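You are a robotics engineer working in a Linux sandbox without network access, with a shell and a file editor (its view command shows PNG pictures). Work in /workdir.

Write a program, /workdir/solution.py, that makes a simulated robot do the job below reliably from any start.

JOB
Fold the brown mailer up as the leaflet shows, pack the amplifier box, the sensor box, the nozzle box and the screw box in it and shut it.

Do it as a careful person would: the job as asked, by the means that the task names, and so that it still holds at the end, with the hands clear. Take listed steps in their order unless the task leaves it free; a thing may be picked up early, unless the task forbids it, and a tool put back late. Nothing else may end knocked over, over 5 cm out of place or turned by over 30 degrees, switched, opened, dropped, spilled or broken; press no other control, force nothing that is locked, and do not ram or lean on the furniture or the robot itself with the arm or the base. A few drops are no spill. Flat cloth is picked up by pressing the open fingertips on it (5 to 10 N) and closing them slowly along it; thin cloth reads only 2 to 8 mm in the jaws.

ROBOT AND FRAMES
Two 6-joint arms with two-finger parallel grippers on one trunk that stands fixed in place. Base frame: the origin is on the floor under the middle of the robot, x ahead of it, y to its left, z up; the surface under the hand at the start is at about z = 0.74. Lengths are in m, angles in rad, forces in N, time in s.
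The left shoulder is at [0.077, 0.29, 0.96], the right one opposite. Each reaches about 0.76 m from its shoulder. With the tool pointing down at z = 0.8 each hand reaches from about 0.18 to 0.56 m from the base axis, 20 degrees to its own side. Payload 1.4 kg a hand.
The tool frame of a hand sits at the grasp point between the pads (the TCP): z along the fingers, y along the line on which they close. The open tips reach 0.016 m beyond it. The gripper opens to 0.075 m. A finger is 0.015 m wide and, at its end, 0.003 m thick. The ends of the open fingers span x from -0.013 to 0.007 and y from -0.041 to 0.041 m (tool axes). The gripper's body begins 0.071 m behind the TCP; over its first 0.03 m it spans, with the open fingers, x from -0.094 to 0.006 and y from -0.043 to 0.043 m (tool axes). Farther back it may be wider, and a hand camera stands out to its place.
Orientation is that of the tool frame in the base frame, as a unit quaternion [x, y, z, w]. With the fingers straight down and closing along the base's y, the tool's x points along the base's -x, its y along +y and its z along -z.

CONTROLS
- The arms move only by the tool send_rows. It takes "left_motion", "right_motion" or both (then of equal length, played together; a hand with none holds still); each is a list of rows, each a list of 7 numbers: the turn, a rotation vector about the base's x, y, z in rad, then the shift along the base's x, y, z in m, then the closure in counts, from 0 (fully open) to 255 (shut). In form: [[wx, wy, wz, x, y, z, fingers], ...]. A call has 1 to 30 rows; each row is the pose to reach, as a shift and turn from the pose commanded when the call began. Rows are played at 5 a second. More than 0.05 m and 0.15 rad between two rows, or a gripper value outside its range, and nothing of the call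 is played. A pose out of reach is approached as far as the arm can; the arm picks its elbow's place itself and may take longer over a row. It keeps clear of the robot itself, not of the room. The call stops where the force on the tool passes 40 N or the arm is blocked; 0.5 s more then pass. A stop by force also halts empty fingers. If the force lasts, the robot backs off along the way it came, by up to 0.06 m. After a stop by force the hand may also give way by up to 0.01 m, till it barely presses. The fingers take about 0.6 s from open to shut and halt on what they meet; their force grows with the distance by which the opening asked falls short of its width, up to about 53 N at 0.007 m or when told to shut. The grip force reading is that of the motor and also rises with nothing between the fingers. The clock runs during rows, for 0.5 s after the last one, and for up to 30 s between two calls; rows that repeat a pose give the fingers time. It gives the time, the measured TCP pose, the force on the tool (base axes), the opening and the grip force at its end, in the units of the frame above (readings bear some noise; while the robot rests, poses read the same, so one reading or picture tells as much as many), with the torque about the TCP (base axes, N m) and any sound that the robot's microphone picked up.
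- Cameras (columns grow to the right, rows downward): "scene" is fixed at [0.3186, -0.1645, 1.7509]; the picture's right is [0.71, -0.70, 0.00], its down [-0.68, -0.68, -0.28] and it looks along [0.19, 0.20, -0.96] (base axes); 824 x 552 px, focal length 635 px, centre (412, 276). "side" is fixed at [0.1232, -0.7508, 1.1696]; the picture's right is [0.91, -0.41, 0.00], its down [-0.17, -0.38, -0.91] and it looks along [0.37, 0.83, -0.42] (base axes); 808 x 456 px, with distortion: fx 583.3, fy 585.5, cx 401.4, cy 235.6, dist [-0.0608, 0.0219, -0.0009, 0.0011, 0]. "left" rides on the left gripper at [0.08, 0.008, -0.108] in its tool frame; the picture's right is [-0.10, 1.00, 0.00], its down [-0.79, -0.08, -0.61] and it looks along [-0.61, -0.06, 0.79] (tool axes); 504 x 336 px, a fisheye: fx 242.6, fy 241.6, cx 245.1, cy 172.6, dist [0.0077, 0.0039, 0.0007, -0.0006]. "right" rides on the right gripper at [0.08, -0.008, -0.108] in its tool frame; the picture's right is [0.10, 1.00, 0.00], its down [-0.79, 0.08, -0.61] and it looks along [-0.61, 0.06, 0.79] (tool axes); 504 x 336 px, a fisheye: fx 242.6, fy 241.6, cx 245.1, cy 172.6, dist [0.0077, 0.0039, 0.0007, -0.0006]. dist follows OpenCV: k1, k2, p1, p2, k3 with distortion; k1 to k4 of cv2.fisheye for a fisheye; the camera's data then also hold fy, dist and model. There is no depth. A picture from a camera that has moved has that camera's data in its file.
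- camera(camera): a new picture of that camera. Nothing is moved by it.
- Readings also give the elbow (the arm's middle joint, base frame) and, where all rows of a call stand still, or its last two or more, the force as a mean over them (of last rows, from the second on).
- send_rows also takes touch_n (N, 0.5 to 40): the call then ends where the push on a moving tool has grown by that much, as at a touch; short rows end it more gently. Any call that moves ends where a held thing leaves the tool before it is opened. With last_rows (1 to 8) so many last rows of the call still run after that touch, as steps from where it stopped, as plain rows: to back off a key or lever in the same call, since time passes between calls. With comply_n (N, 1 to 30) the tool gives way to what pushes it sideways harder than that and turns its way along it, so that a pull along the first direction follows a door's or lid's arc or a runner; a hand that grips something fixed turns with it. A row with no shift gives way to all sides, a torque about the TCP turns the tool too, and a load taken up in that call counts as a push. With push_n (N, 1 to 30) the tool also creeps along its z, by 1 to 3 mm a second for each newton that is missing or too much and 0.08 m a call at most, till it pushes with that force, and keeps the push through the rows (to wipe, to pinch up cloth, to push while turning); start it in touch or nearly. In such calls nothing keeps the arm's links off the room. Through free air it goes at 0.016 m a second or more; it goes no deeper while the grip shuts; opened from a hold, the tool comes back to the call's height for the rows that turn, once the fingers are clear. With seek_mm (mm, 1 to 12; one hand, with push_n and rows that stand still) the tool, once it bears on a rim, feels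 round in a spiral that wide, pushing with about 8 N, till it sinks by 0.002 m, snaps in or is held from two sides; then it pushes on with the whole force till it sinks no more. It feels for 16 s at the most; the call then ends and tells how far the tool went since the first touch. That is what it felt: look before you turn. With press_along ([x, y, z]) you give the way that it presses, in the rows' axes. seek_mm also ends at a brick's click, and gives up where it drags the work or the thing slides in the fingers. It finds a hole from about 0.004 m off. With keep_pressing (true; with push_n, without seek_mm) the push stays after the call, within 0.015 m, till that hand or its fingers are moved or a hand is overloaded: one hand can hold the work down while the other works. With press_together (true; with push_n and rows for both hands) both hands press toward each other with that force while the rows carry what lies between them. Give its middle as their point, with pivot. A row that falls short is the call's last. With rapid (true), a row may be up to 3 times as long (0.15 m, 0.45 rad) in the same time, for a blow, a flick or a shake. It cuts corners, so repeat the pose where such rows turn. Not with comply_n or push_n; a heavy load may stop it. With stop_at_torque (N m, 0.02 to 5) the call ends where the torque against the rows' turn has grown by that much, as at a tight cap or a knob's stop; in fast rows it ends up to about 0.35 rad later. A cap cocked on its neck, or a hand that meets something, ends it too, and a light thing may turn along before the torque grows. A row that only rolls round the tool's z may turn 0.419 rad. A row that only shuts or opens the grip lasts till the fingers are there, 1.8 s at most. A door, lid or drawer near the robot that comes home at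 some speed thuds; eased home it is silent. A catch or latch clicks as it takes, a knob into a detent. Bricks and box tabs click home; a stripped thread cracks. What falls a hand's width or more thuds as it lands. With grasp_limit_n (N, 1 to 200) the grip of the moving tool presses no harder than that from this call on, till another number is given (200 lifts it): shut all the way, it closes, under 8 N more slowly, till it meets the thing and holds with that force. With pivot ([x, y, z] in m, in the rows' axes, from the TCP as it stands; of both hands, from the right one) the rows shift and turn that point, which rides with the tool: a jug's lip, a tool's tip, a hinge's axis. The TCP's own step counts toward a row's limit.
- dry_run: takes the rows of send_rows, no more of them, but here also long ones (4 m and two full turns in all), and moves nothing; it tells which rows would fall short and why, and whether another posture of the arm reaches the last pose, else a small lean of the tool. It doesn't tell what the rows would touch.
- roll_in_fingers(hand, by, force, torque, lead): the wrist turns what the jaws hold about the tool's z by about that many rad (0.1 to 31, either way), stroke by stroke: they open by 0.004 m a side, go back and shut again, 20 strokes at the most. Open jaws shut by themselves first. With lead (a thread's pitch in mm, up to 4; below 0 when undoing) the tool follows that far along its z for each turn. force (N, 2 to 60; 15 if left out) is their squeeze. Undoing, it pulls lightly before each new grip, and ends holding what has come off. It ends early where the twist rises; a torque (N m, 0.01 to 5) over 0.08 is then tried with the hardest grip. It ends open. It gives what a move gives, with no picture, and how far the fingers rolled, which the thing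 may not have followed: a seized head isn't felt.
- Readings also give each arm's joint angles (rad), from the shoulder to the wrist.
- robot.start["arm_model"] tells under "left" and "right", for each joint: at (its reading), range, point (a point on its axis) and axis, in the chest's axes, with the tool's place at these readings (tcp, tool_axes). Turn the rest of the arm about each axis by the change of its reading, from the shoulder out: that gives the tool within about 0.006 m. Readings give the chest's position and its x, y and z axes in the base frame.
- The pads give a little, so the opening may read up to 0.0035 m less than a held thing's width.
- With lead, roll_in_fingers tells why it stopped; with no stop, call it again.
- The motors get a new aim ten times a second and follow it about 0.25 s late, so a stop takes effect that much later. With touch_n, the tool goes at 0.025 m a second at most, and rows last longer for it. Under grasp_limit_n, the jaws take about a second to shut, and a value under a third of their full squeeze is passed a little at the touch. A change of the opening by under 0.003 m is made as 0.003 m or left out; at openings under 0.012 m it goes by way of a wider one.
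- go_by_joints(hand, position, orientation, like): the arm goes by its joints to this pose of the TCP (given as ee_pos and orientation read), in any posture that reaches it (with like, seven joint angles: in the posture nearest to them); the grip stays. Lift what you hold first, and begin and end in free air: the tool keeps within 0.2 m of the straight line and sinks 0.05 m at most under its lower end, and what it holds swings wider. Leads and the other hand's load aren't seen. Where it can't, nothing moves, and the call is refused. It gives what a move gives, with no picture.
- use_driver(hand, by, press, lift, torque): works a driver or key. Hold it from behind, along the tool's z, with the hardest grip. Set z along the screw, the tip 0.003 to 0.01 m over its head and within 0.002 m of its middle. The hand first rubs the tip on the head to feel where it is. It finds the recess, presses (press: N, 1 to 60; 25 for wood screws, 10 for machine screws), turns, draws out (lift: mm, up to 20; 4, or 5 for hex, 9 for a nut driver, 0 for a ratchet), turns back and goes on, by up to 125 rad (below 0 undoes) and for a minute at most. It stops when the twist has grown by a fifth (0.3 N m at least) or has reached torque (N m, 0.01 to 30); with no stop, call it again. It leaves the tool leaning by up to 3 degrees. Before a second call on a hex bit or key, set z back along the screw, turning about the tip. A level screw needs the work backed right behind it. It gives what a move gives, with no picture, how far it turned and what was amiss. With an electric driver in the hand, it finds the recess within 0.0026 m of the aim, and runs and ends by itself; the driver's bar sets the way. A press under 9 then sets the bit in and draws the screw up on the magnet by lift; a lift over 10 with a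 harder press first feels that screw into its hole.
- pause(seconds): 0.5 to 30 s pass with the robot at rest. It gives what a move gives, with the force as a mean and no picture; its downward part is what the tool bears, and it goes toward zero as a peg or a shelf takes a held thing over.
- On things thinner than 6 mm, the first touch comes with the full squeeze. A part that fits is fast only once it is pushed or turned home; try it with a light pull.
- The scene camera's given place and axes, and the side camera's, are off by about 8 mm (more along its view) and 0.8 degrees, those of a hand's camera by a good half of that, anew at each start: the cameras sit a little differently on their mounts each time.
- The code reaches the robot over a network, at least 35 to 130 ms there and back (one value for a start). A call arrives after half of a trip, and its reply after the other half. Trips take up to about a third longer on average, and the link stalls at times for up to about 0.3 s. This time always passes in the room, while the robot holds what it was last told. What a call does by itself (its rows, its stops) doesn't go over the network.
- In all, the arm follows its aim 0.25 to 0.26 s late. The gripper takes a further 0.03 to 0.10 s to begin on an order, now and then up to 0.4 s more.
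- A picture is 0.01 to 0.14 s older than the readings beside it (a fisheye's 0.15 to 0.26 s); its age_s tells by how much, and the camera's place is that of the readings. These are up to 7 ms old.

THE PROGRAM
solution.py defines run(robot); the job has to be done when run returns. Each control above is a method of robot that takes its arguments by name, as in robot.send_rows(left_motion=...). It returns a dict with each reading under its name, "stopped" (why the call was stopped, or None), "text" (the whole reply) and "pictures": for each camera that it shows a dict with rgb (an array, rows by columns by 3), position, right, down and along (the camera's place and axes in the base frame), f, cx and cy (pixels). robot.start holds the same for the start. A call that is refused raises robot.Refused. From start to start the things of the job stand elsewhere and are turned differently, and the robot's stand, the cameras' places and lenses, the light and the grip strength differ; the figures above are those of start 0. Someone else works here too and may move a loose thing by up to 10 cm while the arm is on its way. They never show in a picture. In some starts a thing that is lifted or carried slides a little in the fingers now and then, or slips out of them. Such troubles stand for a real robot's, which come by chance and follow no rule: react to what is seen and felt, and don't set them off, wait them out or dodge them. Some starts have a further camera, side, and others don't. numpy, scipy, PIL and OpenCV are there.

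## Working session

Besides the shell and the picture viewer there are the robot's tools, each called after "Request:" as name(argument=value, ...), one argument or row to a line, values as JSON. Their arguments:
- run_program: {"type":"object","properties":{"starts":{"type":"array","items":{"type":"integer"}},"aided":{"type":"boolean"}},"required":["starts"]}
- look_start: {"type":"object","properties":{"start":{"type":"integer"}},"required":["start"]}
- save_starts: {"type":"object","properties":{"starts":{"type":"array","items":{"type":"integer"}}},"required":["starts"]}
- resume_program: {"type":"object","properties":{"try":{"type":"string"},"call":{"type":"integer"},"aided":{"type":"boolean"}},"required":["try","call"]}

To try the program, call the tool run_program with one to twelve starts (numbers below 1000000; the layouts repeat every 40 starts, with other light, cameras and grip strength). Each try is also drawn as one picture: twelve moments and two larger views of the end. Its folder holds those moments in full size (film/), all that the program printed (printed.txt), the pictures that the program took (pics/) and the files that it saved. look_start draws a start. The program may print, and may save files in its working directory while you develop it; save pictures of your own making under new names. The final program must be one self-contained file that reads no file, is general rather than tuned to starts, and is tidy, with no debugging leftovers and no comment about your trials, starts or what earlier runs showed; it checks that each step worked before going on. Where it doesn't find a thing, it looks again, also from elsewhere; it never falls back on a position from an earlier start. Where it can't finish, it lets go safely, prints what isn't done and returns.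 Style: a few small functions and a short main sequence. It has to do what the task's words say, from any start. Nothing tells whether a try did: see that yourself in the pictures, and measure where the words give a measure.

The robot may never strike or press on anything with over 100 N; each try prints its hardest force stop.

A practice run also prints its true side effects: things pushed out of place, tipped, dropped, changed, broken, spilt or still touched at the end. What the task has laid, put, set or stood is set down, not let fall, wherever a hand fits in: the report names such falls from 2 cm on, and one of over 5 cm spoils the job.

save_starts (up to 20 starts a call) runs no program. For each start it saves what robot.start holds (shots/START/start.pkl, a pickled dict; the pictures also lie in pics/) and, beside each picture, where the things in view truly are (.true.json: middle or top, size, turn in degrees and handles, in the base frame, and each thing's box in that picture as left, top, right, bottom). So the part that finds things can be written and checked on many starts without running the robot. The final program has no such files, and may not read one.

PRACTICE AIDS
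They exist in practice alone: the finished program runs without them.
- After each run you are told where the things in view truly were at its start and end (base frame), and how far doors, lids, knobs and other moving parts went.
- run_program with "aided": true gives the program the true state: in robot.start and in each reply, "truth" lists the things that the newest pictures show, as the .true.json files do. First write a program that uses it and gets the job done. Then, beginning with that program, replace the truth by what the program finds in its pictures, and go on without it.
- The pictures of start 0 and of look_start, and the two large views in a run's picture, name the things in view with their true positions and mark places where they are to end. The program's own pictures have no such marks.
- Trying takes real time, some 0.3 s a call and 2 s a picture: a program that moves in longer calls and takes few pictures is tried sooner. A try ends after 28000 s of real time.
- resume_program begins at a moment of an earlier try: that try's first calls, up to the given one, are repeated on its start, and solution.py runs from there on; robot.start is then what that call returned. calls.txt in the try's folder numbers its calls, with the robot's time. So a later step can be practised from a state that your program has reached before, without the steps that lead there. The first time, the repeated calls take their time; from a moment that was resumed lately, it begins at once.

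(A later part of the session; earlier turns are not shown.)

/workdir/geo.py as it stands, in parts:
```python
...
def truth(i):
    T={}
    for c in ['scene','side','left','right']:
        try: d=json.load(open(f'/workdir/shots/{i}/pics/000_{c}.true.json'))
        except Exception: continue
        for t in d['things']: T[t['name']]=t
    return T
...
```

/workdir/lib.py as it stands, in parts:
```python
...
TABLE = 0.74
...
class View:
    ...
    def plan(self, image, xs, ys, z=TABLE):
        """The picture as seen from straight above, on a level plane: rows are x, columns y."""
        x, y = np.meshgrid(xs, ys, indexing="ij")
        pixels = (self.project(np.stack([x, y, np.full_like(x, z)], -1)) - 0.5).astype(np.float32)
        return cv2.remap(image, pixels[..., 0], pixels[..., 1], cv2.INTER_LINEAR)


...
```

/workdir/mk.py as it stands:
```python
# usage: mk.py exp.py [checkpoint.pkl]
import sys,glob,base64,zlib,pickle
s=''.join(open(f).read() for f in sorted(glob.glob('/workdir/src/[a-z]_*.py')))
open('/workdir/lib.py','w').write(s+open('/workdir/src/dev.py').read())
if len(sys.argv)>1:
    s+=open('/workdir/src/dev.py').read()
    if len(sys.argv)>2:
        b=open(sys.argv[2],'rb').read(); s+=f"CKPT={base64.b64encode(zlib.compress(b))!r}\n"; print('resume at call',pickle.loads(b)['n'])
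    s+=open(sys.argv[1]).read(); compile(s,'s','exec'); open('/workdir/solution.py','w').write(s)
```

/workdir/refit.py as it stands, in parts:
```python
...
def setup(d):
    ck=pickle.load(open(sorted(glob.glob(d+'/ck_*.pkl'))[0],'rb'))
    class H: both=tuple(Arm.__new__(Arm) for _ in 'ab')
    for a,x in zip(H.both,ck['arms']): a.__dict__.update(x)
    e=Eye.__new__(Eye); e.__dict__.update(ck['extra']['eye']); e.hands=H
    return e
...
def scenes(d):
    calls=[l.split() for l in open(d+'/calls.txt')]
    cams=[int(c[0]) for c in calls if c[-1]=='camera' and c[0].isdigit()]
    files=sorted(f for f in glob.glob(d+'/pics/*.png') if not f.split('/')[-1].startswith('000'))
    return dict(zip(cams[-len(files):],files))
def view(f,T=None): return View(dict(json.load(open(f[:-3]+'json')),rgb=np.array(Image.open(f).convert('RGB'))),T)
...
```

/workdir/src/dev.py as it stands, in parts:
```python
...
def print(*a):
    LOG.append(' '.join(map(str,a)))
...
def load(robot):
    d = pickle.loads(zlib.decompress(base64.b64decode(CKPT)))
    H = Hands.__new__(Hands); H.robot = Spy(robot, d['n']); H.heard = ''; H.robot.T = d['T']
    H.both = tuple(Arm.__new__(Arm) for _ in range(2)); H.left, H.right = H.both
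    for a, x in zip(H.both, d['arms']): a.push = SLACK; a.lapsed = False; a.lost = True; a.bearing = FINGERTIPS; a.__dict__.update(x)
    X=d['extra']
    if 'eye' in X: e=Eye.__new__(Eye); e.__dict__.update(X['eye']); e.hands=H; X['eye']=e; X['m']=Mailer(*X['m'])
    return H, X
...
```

```bash
cd /workdir; cat refit.py; cat geo.py; cat mont.py
```

```text
# usage: refit.py RUNDIR [call numbers]: refit the logged looks, draw v/m.png
from lib import *
import sys,json,glob,geo,time
from PIL import Image
def setup(d):
    ck=pickle.load(open(sorted(glob.glob(d+'/ck_*.pkl'))[0],'rb'))
    class H: both=tuple(Arm.__new__(Arm) for _ in 'ab')
    for a,x in zip(H.both,ck['arms']): a.__dict__.update(x)
    e=Eye.__new__(Eye); e.__dict__.update(ck['extra']['eye']); e.hands=H
    return e
def pic(d,k,cam='scene',n=None):
    return None
def scenes(d):
    calls=[l.split() for l in open(d+'/calls.txt')]
    cams=[int(c[0]) for c in calls if c[-1]=='camera' and c[0].isdigit()]
    files=sorted(f for f in glob.glob(d+'/pics/*.png') if not f.split('/')[-1].startswith('000'))
    return dict(zip(cams[-len(files):],files))
def view(f,T=None): return View(dict(json.load(open(f[:-3]+'json')),rgb=np.array(Image.open(f).convert('RGB'))),T)
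if __name__=='__main__':
    ims=[]
    for d in [a for a in sys.argv[1:] if not a.isdigit()]:
        e=setup(d); S=scenes(d); want=[int(a) for a in sys.argv[1:] if a.isdigit()]
        for L in pickle.load(open(d+'/looks.pkl','rb')):
            if want and L['n'] not in want: continue
            for a,j in zip(e.hands.both,L['joints']): a.joints=j
            v=view(S[L['n']],e.T); e.view=lambda: v
            class spy: n=L['n']; T=L['T']; time=0
            e.hands.robot=spy; t0=time.time(); m=e.mailer(L['place'],*L['shapes']); say(LOG[-1],'%.1fs'%(time.time()-t0))
            im=cv2.resize(np.uint8(v.rgb*(.6+.4*e.free(v)[...,None])),None,fx=2,fy=2)
            for s in m.solids(): cv2.polylines(im,[np.int32(16*(2*v.project(s[::2])-.5))],True,(255,0,0),1,shift=4)
            c=np.int32(2*v.project(apply(m.place,[.04,0,0]))); r=int(.5*v.data['f'])
            im=cv2.copyMakeBorder(im,r,r,r,r,0)[c[1]:c[1]+2*r,c[0]:c[0]+2*r]; ims.append(cv2.resize(im,(480,480),interpolation=cv2.INTER_AREA))
    ims=ims[-12:]; ims+=[ims[0]*0]*(-len(ims)%4)
    cv2.imwrite('v/m.png',np.vstack([np.hstack(ims[i:i+4]) for i in range(0,len(ims),4)])[...,::-1])
import numpy as np, cv2, json, pickle
def project(p, X):
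    X=np.asarray(X,float); d=X-np.asarray(p['position'])
    x=d@np.asarray(p['right']); y=d@np.asarray(p['down']); z=d@np.asarray(p['along'])
    f=p['f']; fy=p.get('fy',f); m=p.get('model')
    if m=='fisheye':
        r=np.hypot(x,y)+1e-12; th=np.arctan2(r,z); k=p['dist']; t2=th*th
        s=th*(1+t2*(k[0]+t2*(k[1]+t2*(k[2]+t2*k[3]))))/r
        a,b=x*s,y*s
    else:
        a,b=x/z,y/z
        if 'dist' in p:
            k1,k2,p1,p2,k3=p['dist']; r2=a*a+b*b; s=1+r2*(k1+r2*(k2+r2*k3))
            a,b=a*s+2*p1*a*b+p2*(r2+2*a*a), b*s+p1*(r2+2*b*b)+2*p2*a*b
    return np.stack([p['cx']+f*a,p['cy']+fy*b],-1)
def truth(i):
    T={}
    for c in ['scene','side','left','right']:
        try: d=json.load(open(f'/workdir/shots/{i}/pics/000_{c}.true.json'))
        except Exception: continue
        for t in d['things']: T[t['name']]=t
    return T
def start(i): return pickle.load(open(f'/workdir/shots/{i}/start.pkl','rb'))
import sys,glob
from PIL import Image, ImageDraw
def mont(files,out,cols=3,w=560,crop=None):
    ims=[Image.open(f).convert('RGB') for f in files]
    if crop: ims=[m.crop(crop) for m in ims]
    h=max(int(m.height*w/m.width) for m in ims)
    W=Image.new('RGB',(cols*w,-(-len(ims)//cols)*h))
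    for i,(m,f) in enumerate(zip(ims,files)):
        m=m.resize((w,int(m.height*w/m.width)),Image.LANCZOS); ImageDraw.Draw(m).text((4,4),f.split('/')[-1],fill=(255,255,0))
        W.paste(m,((i%cols)*w,(i//cols)*h))
    W.save(out)
if __name__=='__main__':
    cols=int(sys.argv[1]); w=int(sys.argv[2]); a=sys.argv[3:]; crop=None
    if ',' in a[0]: crop=tuple(map(int,a[0].split(','))); a=a[1:]
    mont(a,'/workdir/v/m.png',cols,w,crop)
```

View /workdir/start0/pics/000_scene.png

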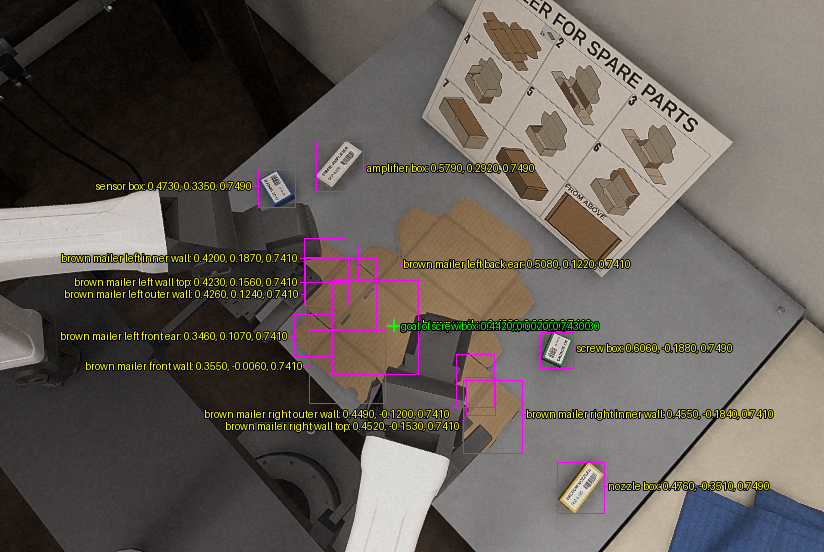

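```bash
cd /workdir; python3 -c "
import geo
T=geo.truth(0)
for k,t in T.items():
    if 'box' in k or k=='brown mailer': print(t)
import json
d=json.load(open('shots/0/pics/000_scene.true.json')); print({k:v for k,v in d.items() if k!='things'})
"; grep -v "^  TXT\|checkpoint" runs/084_start8/log.txt | cut -c1-230 | head -120
```

```text
{'name': 'brown mailer', 'centre': [0.438, 0.002, 0.741], 'size': [0.186, 0.108, 0.003], 'yaw': -85.0, 'tilt': 0, 'foot_top_z': [0.74, 0.743], 'box': [263, 117, 376, 174]}
{'name': 'amplifier box', 'centre': [0.579, 0.292, 0.749], 'size': [0.084, 0.036, 0.018], 'yaw': 9.0, 'tilt': 0, 'foot_top_z': [0.74, 0.758], 'box': [397, 198, 424, 228]}
{'name': 'sensor box', 'centre': [0.473, 0.335, 0.749], 'size': [0.056, 0.038, 0.018], 'yaw': 78.0, 'tilt': 0, 'foot_top_z': [0.74, 0.758], 'box': [431, 170, 456, 193]}
{'name': 'nozzle box', 'centre': [0.476, -0.351, 0.749], 'size': [0.072, 0.028, 0.018], 'yaw': 4.0, 'tilt': 0, 'foot_top_z': [0.74, 0.758], 'box': [107, 132, 135, 170]}
{'name': 'screw box', 'centre': [0.606, -0.188, 0.749], 'size': [0.046, 0.034, 0.018], 'yaw': -160.0, 'tilt': 0, 'foot_top_z': [0.74, 0.758], 'box': [195, 199, 219, 222]}
{'time_s': 0.0}
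table [ 245.4 -373.5] offsets [array([-1.2,  0.8,  0. ,  1.5, -1.4, -0.3]), array([ 1.3,  0.4,  0.1, -0.8,  1.2, -1.8])]
==== 0 make_room t 36 real 43
   box nozzle 0.79 [ 534.4 -328.5]
   box amplifier 0.87 [455.4 270.5]
   box sensor 0.81 [316.4 328.5]
   box screw 0.80 [ 514.4 -234.5]
park amplifier left [525.4 341.5]
   hand sees amplifier 0.58 [-3.  2.]
   box nozzle 0.80 [ 534.4 -328.5]
   box amplifier 0.89 [523.4 339.5]
   box sensor 0.81 [316.4 328.5]
   box screw 0.80 [ 514.4 -234.5]
park sensor left [325.4 381.5]
   hand sees sensor 0.79 [0. 2.]
   box nozzle 0.79 [ 535.4 -328.5]
   box amplifier 0.89 [523.4 339.5]
   box sensor 0.81 [326.4 381.5]
   box screw 0.79 [ 514.4 -234.5]
park screw right [ 605.4 -258.5]
   hand sees screw 0.88 [-1.  0.]
   box nozzle 0.80 [ 535.4 -328.5]
   box amplifier 0.89 [523.4 339.5]
   box sensor 0.81 [326.4 381.5]
   box screw 0.81 [ 602.4 -255.5]
[78] SEE [397.4  10.5] 2.5 err [-3.6  3.5] 0.5 Rw=10/0?
==== 1 lay_sideways t 116 real 146
[83] SEE [403.7 -22.3] 37.7 err [-3.3  3.7] 0.7
[88] SEE [399.1 -46.2] 70.2 err [-2.9  2.8] 1.2 Lw=12/0
[92] SEE [424.8 -59.6] 86.5 err [-2.2  3.4] 0.5 F=10/0 Lw=10/0
==== 2 raise_back t 169 real 185
[98] lifted: lid=9 | ([0.427, -0.063, 0.741], 86.0, 0)
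      right tip [-6.1  4.2 -2.2] goal [-6.8  2.4  4. ] F [-4.3  1.7 15.3] w 0.0 g 38.3 rot 0.7
[102] swung: F=1 B=72 lid=18 flap=-15 | ([0.426, -0.06, 0.742], 86.0, 0)
      left tip [ 78.6   1.1 177.3] goal [ 75.9   1.9 182.4] F [ 8.4 11.3 -6.7] w 2.1 g 51.1 rot 1.2
      right tip [-5.9  3.4 -1.6] goal [-9.7  1.2  4. ] F [-1.1  1.4 14.7] w 0.0 g 38.5 rot 0.6
[104] let go: F=1 B=29 lid=18? | ([0.427, -0.06, 0.741], 86.0, 0)
      right tip [-5.5  4.2 -1.6] goal [-9.8  2.2  4. ] F [-4.   1.7 13.9] w 0.0 g 38.7 rot 0.7
[107] 138: F=1 Lbe=-10 B=140 lid=3 Rbe=-10 | ([0.427, -0.06, 0.741], 84.0, 0)
      left tip [19.3 12.  25.9] goal [18.   3.  36.1] F [ 8.1  9.1 15. ] w 0.0 g 39.2 rot 1.7
      right tip [-5.8  4.4 -2.3] goal [-9.8  1.8  4. ] F [-1.5  1.  13.6] w 0.0 g 38.2 rot 0.6
[110] lid back: F=1 Lbe=-14 B=143 lid=-48 Rbe=-14 flap=-2 | ([0.426, -0.061, 0.741], 84.0, 0)
      left tip [19.4 11.1 23.7] goal [19.1  2.1 36.1] F [ 5.1  3.8 15.1] w 0.0 g 39.5 rot 1.6
      right tip [  0.8   0.9 132.1] goal [  0.4   1.3 134.6] F [-2.1  2.1 -2.3] w 0.0 g 38.5 rot 0.5
[114] flat: F=1 Lbe=-78 B=162 lid=-25 Rbe=-78 flap=-2 | ([0.426, -0.061, 0.741], 84.0, 0)
      left tip [17.3 12.8 19.2] goal [14.1  1.9 30. ] F [ 4.2  0.4 22.8] w 0.0 g 39.2 rot 2.6
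[118] SEE [424.8 -59.6] 85.2 err [-2.2  3.4] 1.2 B=95/95? lid=-23/-24? Lfe=9/0 Lbe=-46/-45? Rbe=-44/-45?
==== 3 raise_front t 251 real 276
[121] lifted: F=1 Lbe=-45 B=83 lid=-24 Rbe=-45? flap=-1 | ([0.429, -0.054, 0.796], 85.0, 15)
[124] propped: F=1 Lbe=-45? B=94 lid=-22 Rbe=-45? flap=-1 | ([0.431, -0.051, 0.748], 85.0, 7)
[125] SEE [429.9 -46.7] 86.5 err [-1.1  4.3] 1.5 F=9/1 B=95/94 lid=-37/-22 flap=10/-1 Rfe=9/0 Lbe=-44/-45? Rbe=-44/-45?
[128] held: F=13 Lbe=-44 B=93 lid=-22 Rbe=-45 flap=-1? | ([0.431, -0.05, 0.741], 85.0, 0)
      left tip [11.2 18.4 -1.2] goal [11.9 11.6  4. ] F [-0.7  0.9 19.9] w 0.0 g 36.4 rot 1.0
[129] SEE [427.9 -46.1] 86.5 err [-3.1  3.9] 1.5 F=13/13 B=95/93 lid=-23/-22 Lbe=-44/-44 Rbe=-44/-45
[131] 130: Lfe=-10 F=140 Lbe=-44 B=92 Rfe=-10 lid=-22 Rbe=-44 flap=-1? | ([0.431, -0.049, 0.741], 86.0, 0)
      left tip [11.4 18.  -2.1] goal [11.1 11.4  4. ] F [ 1.9  1.9 20.9] w 0.0 g 36.8 rot 0.9
      right tip [-21.8 -19.5  21.2] goal [-17.3 -26.9  32.8] F [-5.   6.5 12.5] w 0.0 g 39.3 rot 1.6
[135] flat: Lfe=-76 F=162 Lbe=-44? B=92 Rfe=-76 lid=-22 Rbe=-44 flap=-1 | ([0.431, -0.049, 0.741], 86.0, 0)
      right tip [-19.4 -18.5  17.1] goal [ -9.1 -26.8  30.5] F [-5.8  2.5 21.3] w 0.0 g 38.7 rot 2.7
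[139] SEE [429.1 -32.6] 88.5 err [-2.9  4.4] 1.5 F=96/97 B=95/92? lid=-24/-22? Lfe=-43/-43 Rfe=-44/-43? Lbe=-47/-44? Rbe=-44/-44?
==== 4 lay_upright t 317 real 353
[144] SEE [392.   0.] 0.8 err [-2.  3.] 0.8 F=96/97? B=95/93? lid=-23/-23? Lfe=-44/-43 Rfe=-44/-43 Lbe=-44/-44? Rbe=-45/-44?
==== 5 fold_ears t 341 real 372
[159] SEE [391.3   0.8] 0.3 err [-1.7  3.8] 0.3 F=80/81? B=94/81? lid=-46/-23? flap=9/-1? Lfe=-1/91 Rfe=-42/-43 Lbe=-45/89? Rbe=-43/-43? Lw=-11/0
[174] SEE [390.6  -0.5] 0.5 err [-2.4  2.5] 0.5 F=80/80? B=81/78? lid=-21/-23? flap=-20/-1? Lfe=90/91 Rfe=90/91 Lbe=90/89? Rbe=90/89? Lw=-10/0 Rw=-12/0?
==== 6 roll_right t 498 real 516
[189] lifted: Lfe=91 F=92 Lbe=89 B=92 Rfe=91? Ri=8 Rt=11 Ro=12 lid=-23 Rbe=89? flap=-1? | ([0.392, -0.005, 0.741], -1.0, 0)
      left tip [-6.9 27.   0.7] goal [-2.1 28.5  4. ] F [ 0.5  4.  19.4] w 39.9 g 0.1 rot 0.8
[192] tucked: Lfe=91 F=91 Lbe=89 B=91 Rfe=90 Ri=62 Rt=98 Ro=89 lid=-23? Rbe=90 flap=-1? | ([0.393, -0.005, 0.741], -1.0, 0)
      left tip [-7.6 26.7  0.9] goal [-3.1 28.4  4. ] F [-0.7  3.2 20.3] w 39.9 g 0.0 rot 0.8
  STOP 195 send_rows stopped in row 3 (right hand): the force on the tool passed its limit at 40
[196] pressed: Lfe=91 F=88 Lbe=89 B=90 Rfe=90 Ri=98 Rt=82 Ro=90 lid=-23? Rbe=90 flap=-1? | ([0.408, -0.003, 0.741], 7.0, 0)
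      left tip [-6.4 21.6  6.8] goal [-14.3  28.4   4. ] F [ 1.3  3.5 17.7] w 39.9 g 0.1 rot 3.1
[202] SEE [403.6   0.1] 6.1 err [-2.4  4.1] 0.1 F=82/88? B=84/90? lid=-22/-23? flap=25/-1? Lfe=90/91 Rfe=90/90 Lbe=91/89 Rbe=90/90? Lw=28/0 Rw=25/0? Ro=89/90 Rt=90/82 Ri=90/98?
==== 7 roll_left t 580 real 619
[211] lifted: Lfe=91? Lt=11 Li=5 Lo=13 F=89 Lbe=89? B=90 Rfe=90 Ri=98 Rt=82 Ro=90 lid=-23? Rbe=90 flap=-1? | ([0.406, -0.003, 0.741], 6.0, 0)
      right tip [ -4.9 -22.2   1.2] goal [ -2.  -20.7   4. ] F [ 0.2 -4.6 20.4] w 39.9 g 0.3 rot 0.6
[214] tucked: Lfe=89 Lt=98 Li=63 Lo=89 F=89? Lbe=89 B=90 Rfe=90 Ri=98 Rt=82? Ro=90 lid=-23? Rbe=90 flap=-1? | ([0.406, -0.002, 0.741], 5.0, 0)
      right tip [ -5.  -21.7   1.2] goal [ -1.7 -21.7   4. ] F [ 0.7 -3.6 19.3] w 39.9 g 0.1 rot 0.4
[218] pressed: Lfe=90 Lt=81 Li=99 Lo=90 F=89 Lbe=90 B=90 Rfe=90 Ri=98 Rt=82? Ro=90 lid=-23? Rbe=90? flap=-1? | ([0.421, -0.003, 0.741], -3.0, 0)
      left tip [-3.3 96.6  3.8] goal [ 5.7 97.1 13. ] F [-1.6  0.9 25.3] w 15.1 g 2.1 rot 2.2
      right tip [ -8.7 -20.1   1.7] goal [-13.7 -21.5   4. ] F [ 2.3 -3.7 18.4] w 39.7 g 0.1 rot 1.6
[222] SEE [417.6   0.8] -2.3 err [-1.4  3.8] 0.7 F=90/89? B=90/90? lid=-22/-23? Lfe=90/90 Rfe=90/90 Lbe=90/90? Rbe=90/90? Lo=90/90 Ro=90/90 Lt=90/81 Rt=90/82 Li=90/98? Ri=90/98
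==== 8 pack t 641 real 678
   box amplifier 0.89 [523.4 339.5]
   hand sees amplifier 0.67 [-3. -1.]
[234] SEE [415.7   3.6] -3.8 err [-2.3  3.6] 0.2 F=90/89? B=90/90? lid=-22/-23? Lfe=90/90 Rfe=90/90 Lbe=90/90? Rbe=90/90? Lo=91/90 Ro=90/90 Lt=90/81 Rt=90/82 Li=90/98 Ri=90/98?
   box nozzle 0.79 [ 535.4 -328.5]
   hand sees nozzle 0.71 [-1. -6.]
  STOP 240 send_rows stopped in row 4 (right hand): the held thing left the tool; the commanded 
[245] SEE [415.7   3.6] -3.8 err [-2.3  3.6] 0.2 F=90/89? B=90/90? lid=-22/-23? Lfe=90/90 Rfe=90/90? Lbe=90/90? Rbe=90/90? Lo=91/90 Ro=90/90 Lt=90/81 Rt=90/82 Li=90/98 Ri=90/98
   box nozzle 0.80 [ 528.4 -328.5]
   hand sees nozzle 0.75 [-2. -5.]
[258] SEE [415.6   2.1] -3.2 err [-2.4  3.1] 0.8 F=90/89? B=90/90? lid=-22/-23? Lfe=90/90 Rfe=90/90? Lbe=90/90? Rbe=90/90? Lo=90/90 Ro=90/90 Lt=90/81 Rt=90/82 Li=90/98 Ri=90/98
   box screw 0.81 [ 602.4 -255.5]
   hand sees screw 0.88 [-1.  2.]
[271] SEE [424.4   3.6] 1.4 err [3.4 3.6] 0.4 F=75/89? B=90/89? lid=-22/-27? flap=-11/-1? Lfe=90/90 Rfe=90/90? Lbe=90/90 Rbe=90/90? Lo=90/90 Ro=91/90 Lt=90/82 Rt=90/82 Li=90/98 Ri=90/98
   box sensor 0.81 [326.4 381.5]
   hand sees sensor 0.82 [-1.  3.]
[285] SEE [428.2  10.2] -80.2 err [18.2 38.2] -88.2 F=81/91? B=78/89? lid=-10/-2? Lfe=90/90 Rfe=90/90? Lbe=90/90? Rbe=90/90 Lw=-50/-1 Rw=-75/0 Lo=94/90 Ro=93/90 Lt=90/82 Rt=90/82 Li=90/98? Ri=90/97
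==== 9 fold_wings t 782 real 798
[291] wrenched: Lfe=90? Lt=84 Li=95 Lo=90 F=91 Lbe=90? B=90 Rfe=90? Lw=17 Ri=97 Rt=82 Ro=90? lid=27 Rbe=90? flap=-5 | ([0.413, -0.043, 0.752], -7.0, 11)
      left tip [55.  97.8 72.7] goal [ 39.  120.2  47. ] F [ 0.8  1.8 21.2] w 0.0 g 40.9 rot 41.2
[296] flat: Lfe=90? Lt=84 Li=95 Lo=90 F=91 Lbe=90? B=90 Rfe=90? Lw=18 Ri=97 Rt=82 Ro=90? lid=26 Rbe=90? flap=-4 | ([0.413, -0.043, 0.751], -7.0, 10)
      left tip [54.7 96.3 73.8] goal [ 39.  120.2  47. ] F [ 0.6  1.7 20. ] w 0.0 g 40.2 rot 41.2
[301] SEE [427.3 -43.2] -178.5 err [24.3  2.8] -179.5 F=85/91? B=90/90? lid=-22/4? Lfe=90/90? Rfe=90/90? Lbe=90/90? Rbe=90/90? Lw=90/8 Rw=112/0 Lo=94/90? Ro=88/90 Lt=90/84? Rt=90/82 Li=90/95? Ri=90/97
[307] wrenched: Lfe=90 Lt=87 Li=92 Lo=90 F=91 Lbe=90? B=90 Rfe=90? Lw=20 Ri=97 Rt=82? Ro=90? lid=29 Rbe=90? flap=-1 | ([0.409, -0.133, 0.752], 2.0, 11)
      right tip [ 58.  126.6  38.9] goal [ 75.9 136.6  47. ] F [-2.3  0.1 13.2] w 0.0 g 39.3 rot 30.8
[311] flat: Lfe=90 Lt=87 Li=92 Lo=90 F=90 Lbe=90? B=90 Rfe=90? Lw=20 Ri=97 Rt=82? Ro=90? lid=29 Rbe=90? flap=-1 | ([0.408, -0.133, 0.751], 1.0, 10)
      right tip [ 56.3 127.2  37.8] goal [ 74.5 137.8  47. ] F [-2.5  0.3 11.9] w 0.0 g 39.1 rot 30.8
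[315] SEE [ 389.7 -106.9] -123.4 err [-13.3  44.1] -133.4 F=96/90 B=90/91 lid=-24/10 Lfe=90/90 Rfe=90/90? Lbe=58/90? Rbe=90/90? Lw=40/12 Lo=92/90 Ro=90/90? Lt=90/88 Rt=90/82? Li=90/92 Ri=90/97
==== 10 shut t 842 real 865
[320] wrenched: Lfe=90 Lt=88 Li=92 Lo=90 F=90 Lbe=90? B=91 Rfe=90? Lw=11 Ri=97 Rt=82? Ro=90? lid=9 Rbe=90? flap=-1 | ([0.402, -0.152, 0.741], 11.0, 0)
[324] V: Lfe=90 Lt=88 Li=92 Lo=90 F=90 Lbe=90? B=91 Rfe=90? Lw=11 Ri=97 Rt=82? Ro=90? lid=9 Rbe=90? flap=-1 | ([0.402, -0.152, 0.741], 11.0, 0)
[327] in: Lfe=90 Lt=88 Li=92 Lo=90 F=90 Lbe=90? B=91 Rfe=90? Lw=9 Ri=97 Rt=82? Ro=90? lid=7 Rbe=90? flap=-1 | ([0.402, -0.152, 0.741], 11.0, 0)
[329] shut: Lfe=90 Lt=88 Li=92 Lo=90 F=90 Lbe=90? B=91 Rfe=90? Lw=9 Ri=97 Rt=82? Ro=90? lid=7 Rbe=90? flap=-1 | ([0.402, -0.152, 0.741], 11.0, 0)
[333] SEE [ 417.2 -146.9] -168.4 err [15.2  5.1] -179.4 F=82/90 B=66/91 lid=90/7 flap=90/-1 Lfe=90/90 Rfe=90/90? Lbe=87/90? Rbe=90/90? Lw=90/9 Rw=90/0? Lo=91/90 Ro=90/90? Lt=90/88 Rt=90/82? Li=90/92 Ri=90/97
```

```bash
cd /workdir; grep -rl "goal" shots/0/pics start0 2>/dev/null | head; python3 -c "
import geo
T=geo.truth(0)
for k,t in T.items():
    if 'goal' in k or 'goal' in str(t): print(t)
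print(list(T))
"; ls runs/084_start8 | tr '\n' ' '
```

```text
['brown mailer', 'amplifier box', 'brown mailer inside', 'sensor box', 'nozzle box', 'screw box', 'brown mailer left front ear', 'brown mailer left wall top', 'brown mailer left outer wall', 'brown mailer left inner wall', 'brown mailer right front ear', 'brown mailer front wall', 'brown mailer right outer wall', 'brown mailer right wall top', 'brown mailer right inner wall', 'brown mailer left back ear']
calls.txt ck_0.pkl ck_1.pkl ck_10.pkl ck_11.pkl ck_2.pkl ck_3.pkl ck_4.pkl ck_5.pkl ck_6.pkl ck_7.pkl ck_8.pkl ck_9.pkl film film.png log.txt looks.pkl pics printed.txt s097_side.jpg s101_side.jpg s103_side.jpg s106_side.jpg s109_side.jpg s113_side.jpg s120_side.jpg s123_side.jpg s127_side.jpg s130_side.jpg s134_side.jpg s188_right.jpg s191_right.jpg s195_right.jpg s210_left.jpg s213_left.jpg s217_left.jpg s289_right.jpg s289_side.jpg s295_side.jpg s305_left.jpg s305_side.jpg s310_side.jpg s319_side.jpg s323_side.jpg s326_side.jpg s328_side.jpg solution.py 
```

```bash
cd /workdir; python3 -c "
import geo
T=geo.truth(0)
print(T['brown mailer inside'])
for i in (1,2,3,5): 
    T=geo.truth(i); print(T.get('brown mailer inside'), T['brown mailer']['centre'],T['brown mailer']['yaw'], [T[k]['size'] for k in T if 'box' in k])
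"
```

```text
{'name': 'brown mailer inside', 'top': [0.442, 0.002, 0.743], 'size': [0.142, 0.081], 'yaw': -85.0}
{'name': 'brown mailer inside', 'top': [0.318, -0.048, 0.743], 'size': [0.142, 0.081], 'yaw': -89.0} [0.314, -0.049, 0.741] -89.0 [[0.084, 0.036, 0.018], [0.056, 0.038, 0.018], [0.072, 0.028, 0.018], [0.046, 0.034, 0.018]]
{'name': 'brown mailer inside', 'top': [0.482, -0.106, 0.743], 'size': [0.142, 0.081], 'yaw': -112.0} [0.478, -0.105, 0.741] -112.0 [[0.084, 0.036, 0.018], [0.056, 0.038, 0.018], [0.072, 0.028, 0.018], [0.046, 0.034, 0.018]]
{'name': 'brown mailer inside', 'top': [0.374, 0.06, 0.743], 'size': [0.142, 0.081], 'yaw': -101.0} [0.37, 0.06, 0.741] -101.0 [[0.084, 0.036, 0.018], [0.056, 0.038, 0.018], [0.072, 0.028, 0.018], [0.046, 0.034, 0.018]]
{'name': 'brown mailer inside', 'top': [0.445, 0.106, 0.743], 'size': [0.142, 0.081], 'yaw': -81.0} [0.441, 0.105, 0.741] -81.0 [[0.084, 0.036, 0.018], [0.056, 0.038, 0.018], [0.072, 0.028, 0.018], [0.046, 0.034, 0.018]]
```

```bash
cd /workdir; cat > t.py <<'E'
from refit import *
print=say
print(cv2.__version__)
ims=[]
for d in ('runs/084_start8','runs/084_start0'):
    e=setup(d); S=scenes(d)
    for L in pickle.load(open(d+'/looks.pkl','rb')):
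        if L['n']>215 and L['n']<290:
            v=view(S[L['n']],e.T); P=L['got'][0]
            xs=P[0,3]+np.arange(-.09,.09,.0006); ys=P[1,3]+np.arange(-.12,.12,.0006)
            ims.append(v.plan(v.rgb,xs,ys,TABLE+.021)[::-1,::-1][:300,:400]); print(d,L['n'])
ims=ims[:12]; ims+=[ims[0]*0]*(-len(ims)%4)
cv2.imwrite('v/m.png',np.vstack([np.hstack(ims[i:i+4]) for i in range(0,len(ims),4)])[...,::-1])
E
python3 mk.py; python3 t.py; cat sim.py
```

```text
4.12.0
runs/084_start8 222
runs/084_start8 234
runs/084_start8 245
runs/084_start8 258
runs/084_start8 271
runs/084_start8 285
runs/084_start0 226
runs/084_start0 239
runs/084_start0 252
from lib import *
from scipy.spatial import ConvexHull
import pickle, itertools
def _box(x,y,z): return np.array(list(itertools.product(x,y,z)),float)
def _cyl(c,r,z): return np.array([(c+r*np.cos(a),r*np.sin(a),k) for a in np.arange(8)*np.pi/4 for k in z])
def solids(opening,side):
    out={}
    secs=[(0,-6,1.5),(-25,-27,5.5),(-52,-50,16),(-60,-68,20),(-72,-94,24),(-87,-94,24)]
    for s in (1,-1):
        for i,(a,b) in enumerate(zip(secs,secs[1:])):
            out[f'f{"+-"[s<0]}{i}']=np.array([(x,s*(opening/MM/2+y),z) for z,x0,t in (a,b) for x in (x0,5) for y in (0,t)])
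    out['body']=_box((-94,6),(-43,43),(-87,-117)); out['wrist']=_cyl(-44,30,(-117,-215))
    out['cam']=_box((66,98),(8*side-14,8*side+14),(-116,-152)); out['rod']=np.r_[_box((-20,),(-5,5),(-145,-158)),_box((70,),(8*side-5,8*side+5),(-126,-138))]
    return out
_c={}
def hulls(opening,side):
    k=(round(opening,4),side)
    if k not in _c: _c[k]={n:(p*MM,ConvexHull(p*MM).equations) for n,p in solids(opening,side).items()}
    return _c[k]
def _grid(poly,step=3):
    poly=np.array(poly,float); lo,hi=poly.min(0),poly.max(0)
    P=[(u,v) for u in np.arange(lo[0],hi[0],step*2) for v in np.arange(lo[1],hi[1],step*2) if within(poly*MM,np.array([u,v])*MM)>0]
    for a,b in zip(poly,np.roll(poly,-1,0)): P+=list(np.linspace(a,b,int(np.linalg.norm(b-a)/step)+2))
    return np.c_[np.array(P),np.full(len(P),1.5)]*MM
GRID={n:_grid(p[3]) for n,p in PANELS.items()}
NAME={v:k for k,v in KEYS.items()}|{'floor':'floor'}
def sd(T,opening,side,P):
    Q=apply(inverse(T),P); best=(9,'')
    for n,(p,e) in hulls(opening,side).items():
        d=(Q@e[:,:3].T+e[:,3]).max(1).min()
        if d<best[0]: best=(d,n)
    return best
def links(arm,q):
    T,ax,pt=arm.chain(q); pt=pt+arm.base; c=pt[4]-.0395*ax[4]
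    return {'motor':(c+.04*ax[4],c+.075*ax[4],.036),'link':(pt[3],pt[4],.036),'fore':(pt[2],pt[3],.04)}
def seg(P,a,b):
    t=np.clip((P-a)@(b-a)/((b-a)@(b-a)),0,1); return np.linalg.norm(P-a-t[:,None]*(b-a),axis=1).min()
def clear(T,opening,side,m,limit=8,extra={}):
    r={}
    for n in PANELS:
        P=apply(m.frame(n),GRID[n]); d,w=min([sd(T,opening,side,P)]+[(seg(P,a,b)-rad,k) for k,(a,b,rad) in extra.items()]); d=d/MM-1.5
        if d<limit: r[NAME[n]]=f'{d:.0f}{w}'
    d,w=min((apply(T,p)[:,2].min()-TABLE,n) for n,(p,e) in hulls(opening,side).items())
    if d/MM<limit: r['table']=f'{d/MM:.0f}{w}'
    return r
def cloud(T,opening,side):
    P=[]
    for p,e in hulls(opening,side).values():
        for a,b in itertools.combinations(p,2): P+=list(np.linspace(a,b,4))
    return apply(T,np.array(P))
def hand_gap(A,a,B,b): return min(sd(A,a,1,cloud(B,b,-1)),sd(B,b,-1,cloud(A,a,1)))[0]/MM
def arms(ck='runs/047_start8/ck_turn.pkl'):
    d=pickle.load(open(ck,'rb')); A=[Arm.__new__(Arm) for _ in range(2)]
    for a,x in zip(A,d['arms']): a.push=SLACK; a.bearing=FINGERTIPS; a.__dict__.update(x)
    return A
def told(arm,T,push=SLACK):
    q,e=arm.solve(T,arm.home if not hasattr(arm,'_q') else arm._q); arm._q=q; arm.goal_joints=q; arm.lead=np.zeros(6)
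    tips,axes,points=arm.chain(q)
    margin=np.degrees(np.minimum(q-arm.offset-arm.limits[:,0],arm.limits[:,1]-q+arm.offset))
    return arm.forward(q+np.cross(axes,tips[:3,3]-points)@push/STIFFNESS),e/MM,margin.min()
def check(arm,items,other=None,limit=8):
    """items: (waypoint, mailer, label)"""
    last=(None,0.0,SLACK)
    for w,m,label in items:
        last=waypoint(w,last); T,o,f=last; C,e,mg=told(arm,T,f); s=''
        if other is not None:
            a=(C,o,*other) if arm.side>0 else (*other,C,o); s='gap %.0f'%hand_gap(*a)
        print(label,'ik %.0f mg %.0f'%(e,mg),s,clear(T,o,arm.side,m,limit,links(arm,arm._q)))
def draw(scenes,out='v/m.png',size=380,scale=.95,views=((0,0),(90,0),(0,90),(35,30))):
    rows=[]
    for m,hs in scenes:
        row=[]
        for az,el in views:
            img=np.full((size,size,3),255,np.uint8); a,e=np.radians([az,el])
            look=np.array([np.cos(a)*np.cos(e),np.sin(a)*np.cos(e),-np.sin(e)]); right=np.array([np.sin(a),-np.cos(a),0]); down=np.cross(look,right)
            c=m.place[:3,3]+[0,0,.08]; pr=lambda P: np.int32(np.c_[(P-c)@right,(P-c)@down]/MM*scale+size/2)
            for n,p in PANELS.items(): cv2.polylines(img,[pr(apply(m.frame(n),np.c_[np.array(p[3]),np.full(len(p[3]),1.5)]*MM))],True,(30,90,170),1,cv2.LINE_AA)
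            for T,o,s in hs:
                for p,_ in hulls(o,s).values(): cv2.polylines(img,[cv2.convexHull(pr(apply(T,p)))],True,(200,60,0) if s>0 else (0,130,0),1,cv2.LINE_AA)
            row.append(img)
        rows.append(np.hstack(row))
    cv2.imwrite(out,np.vstack(rows))
```

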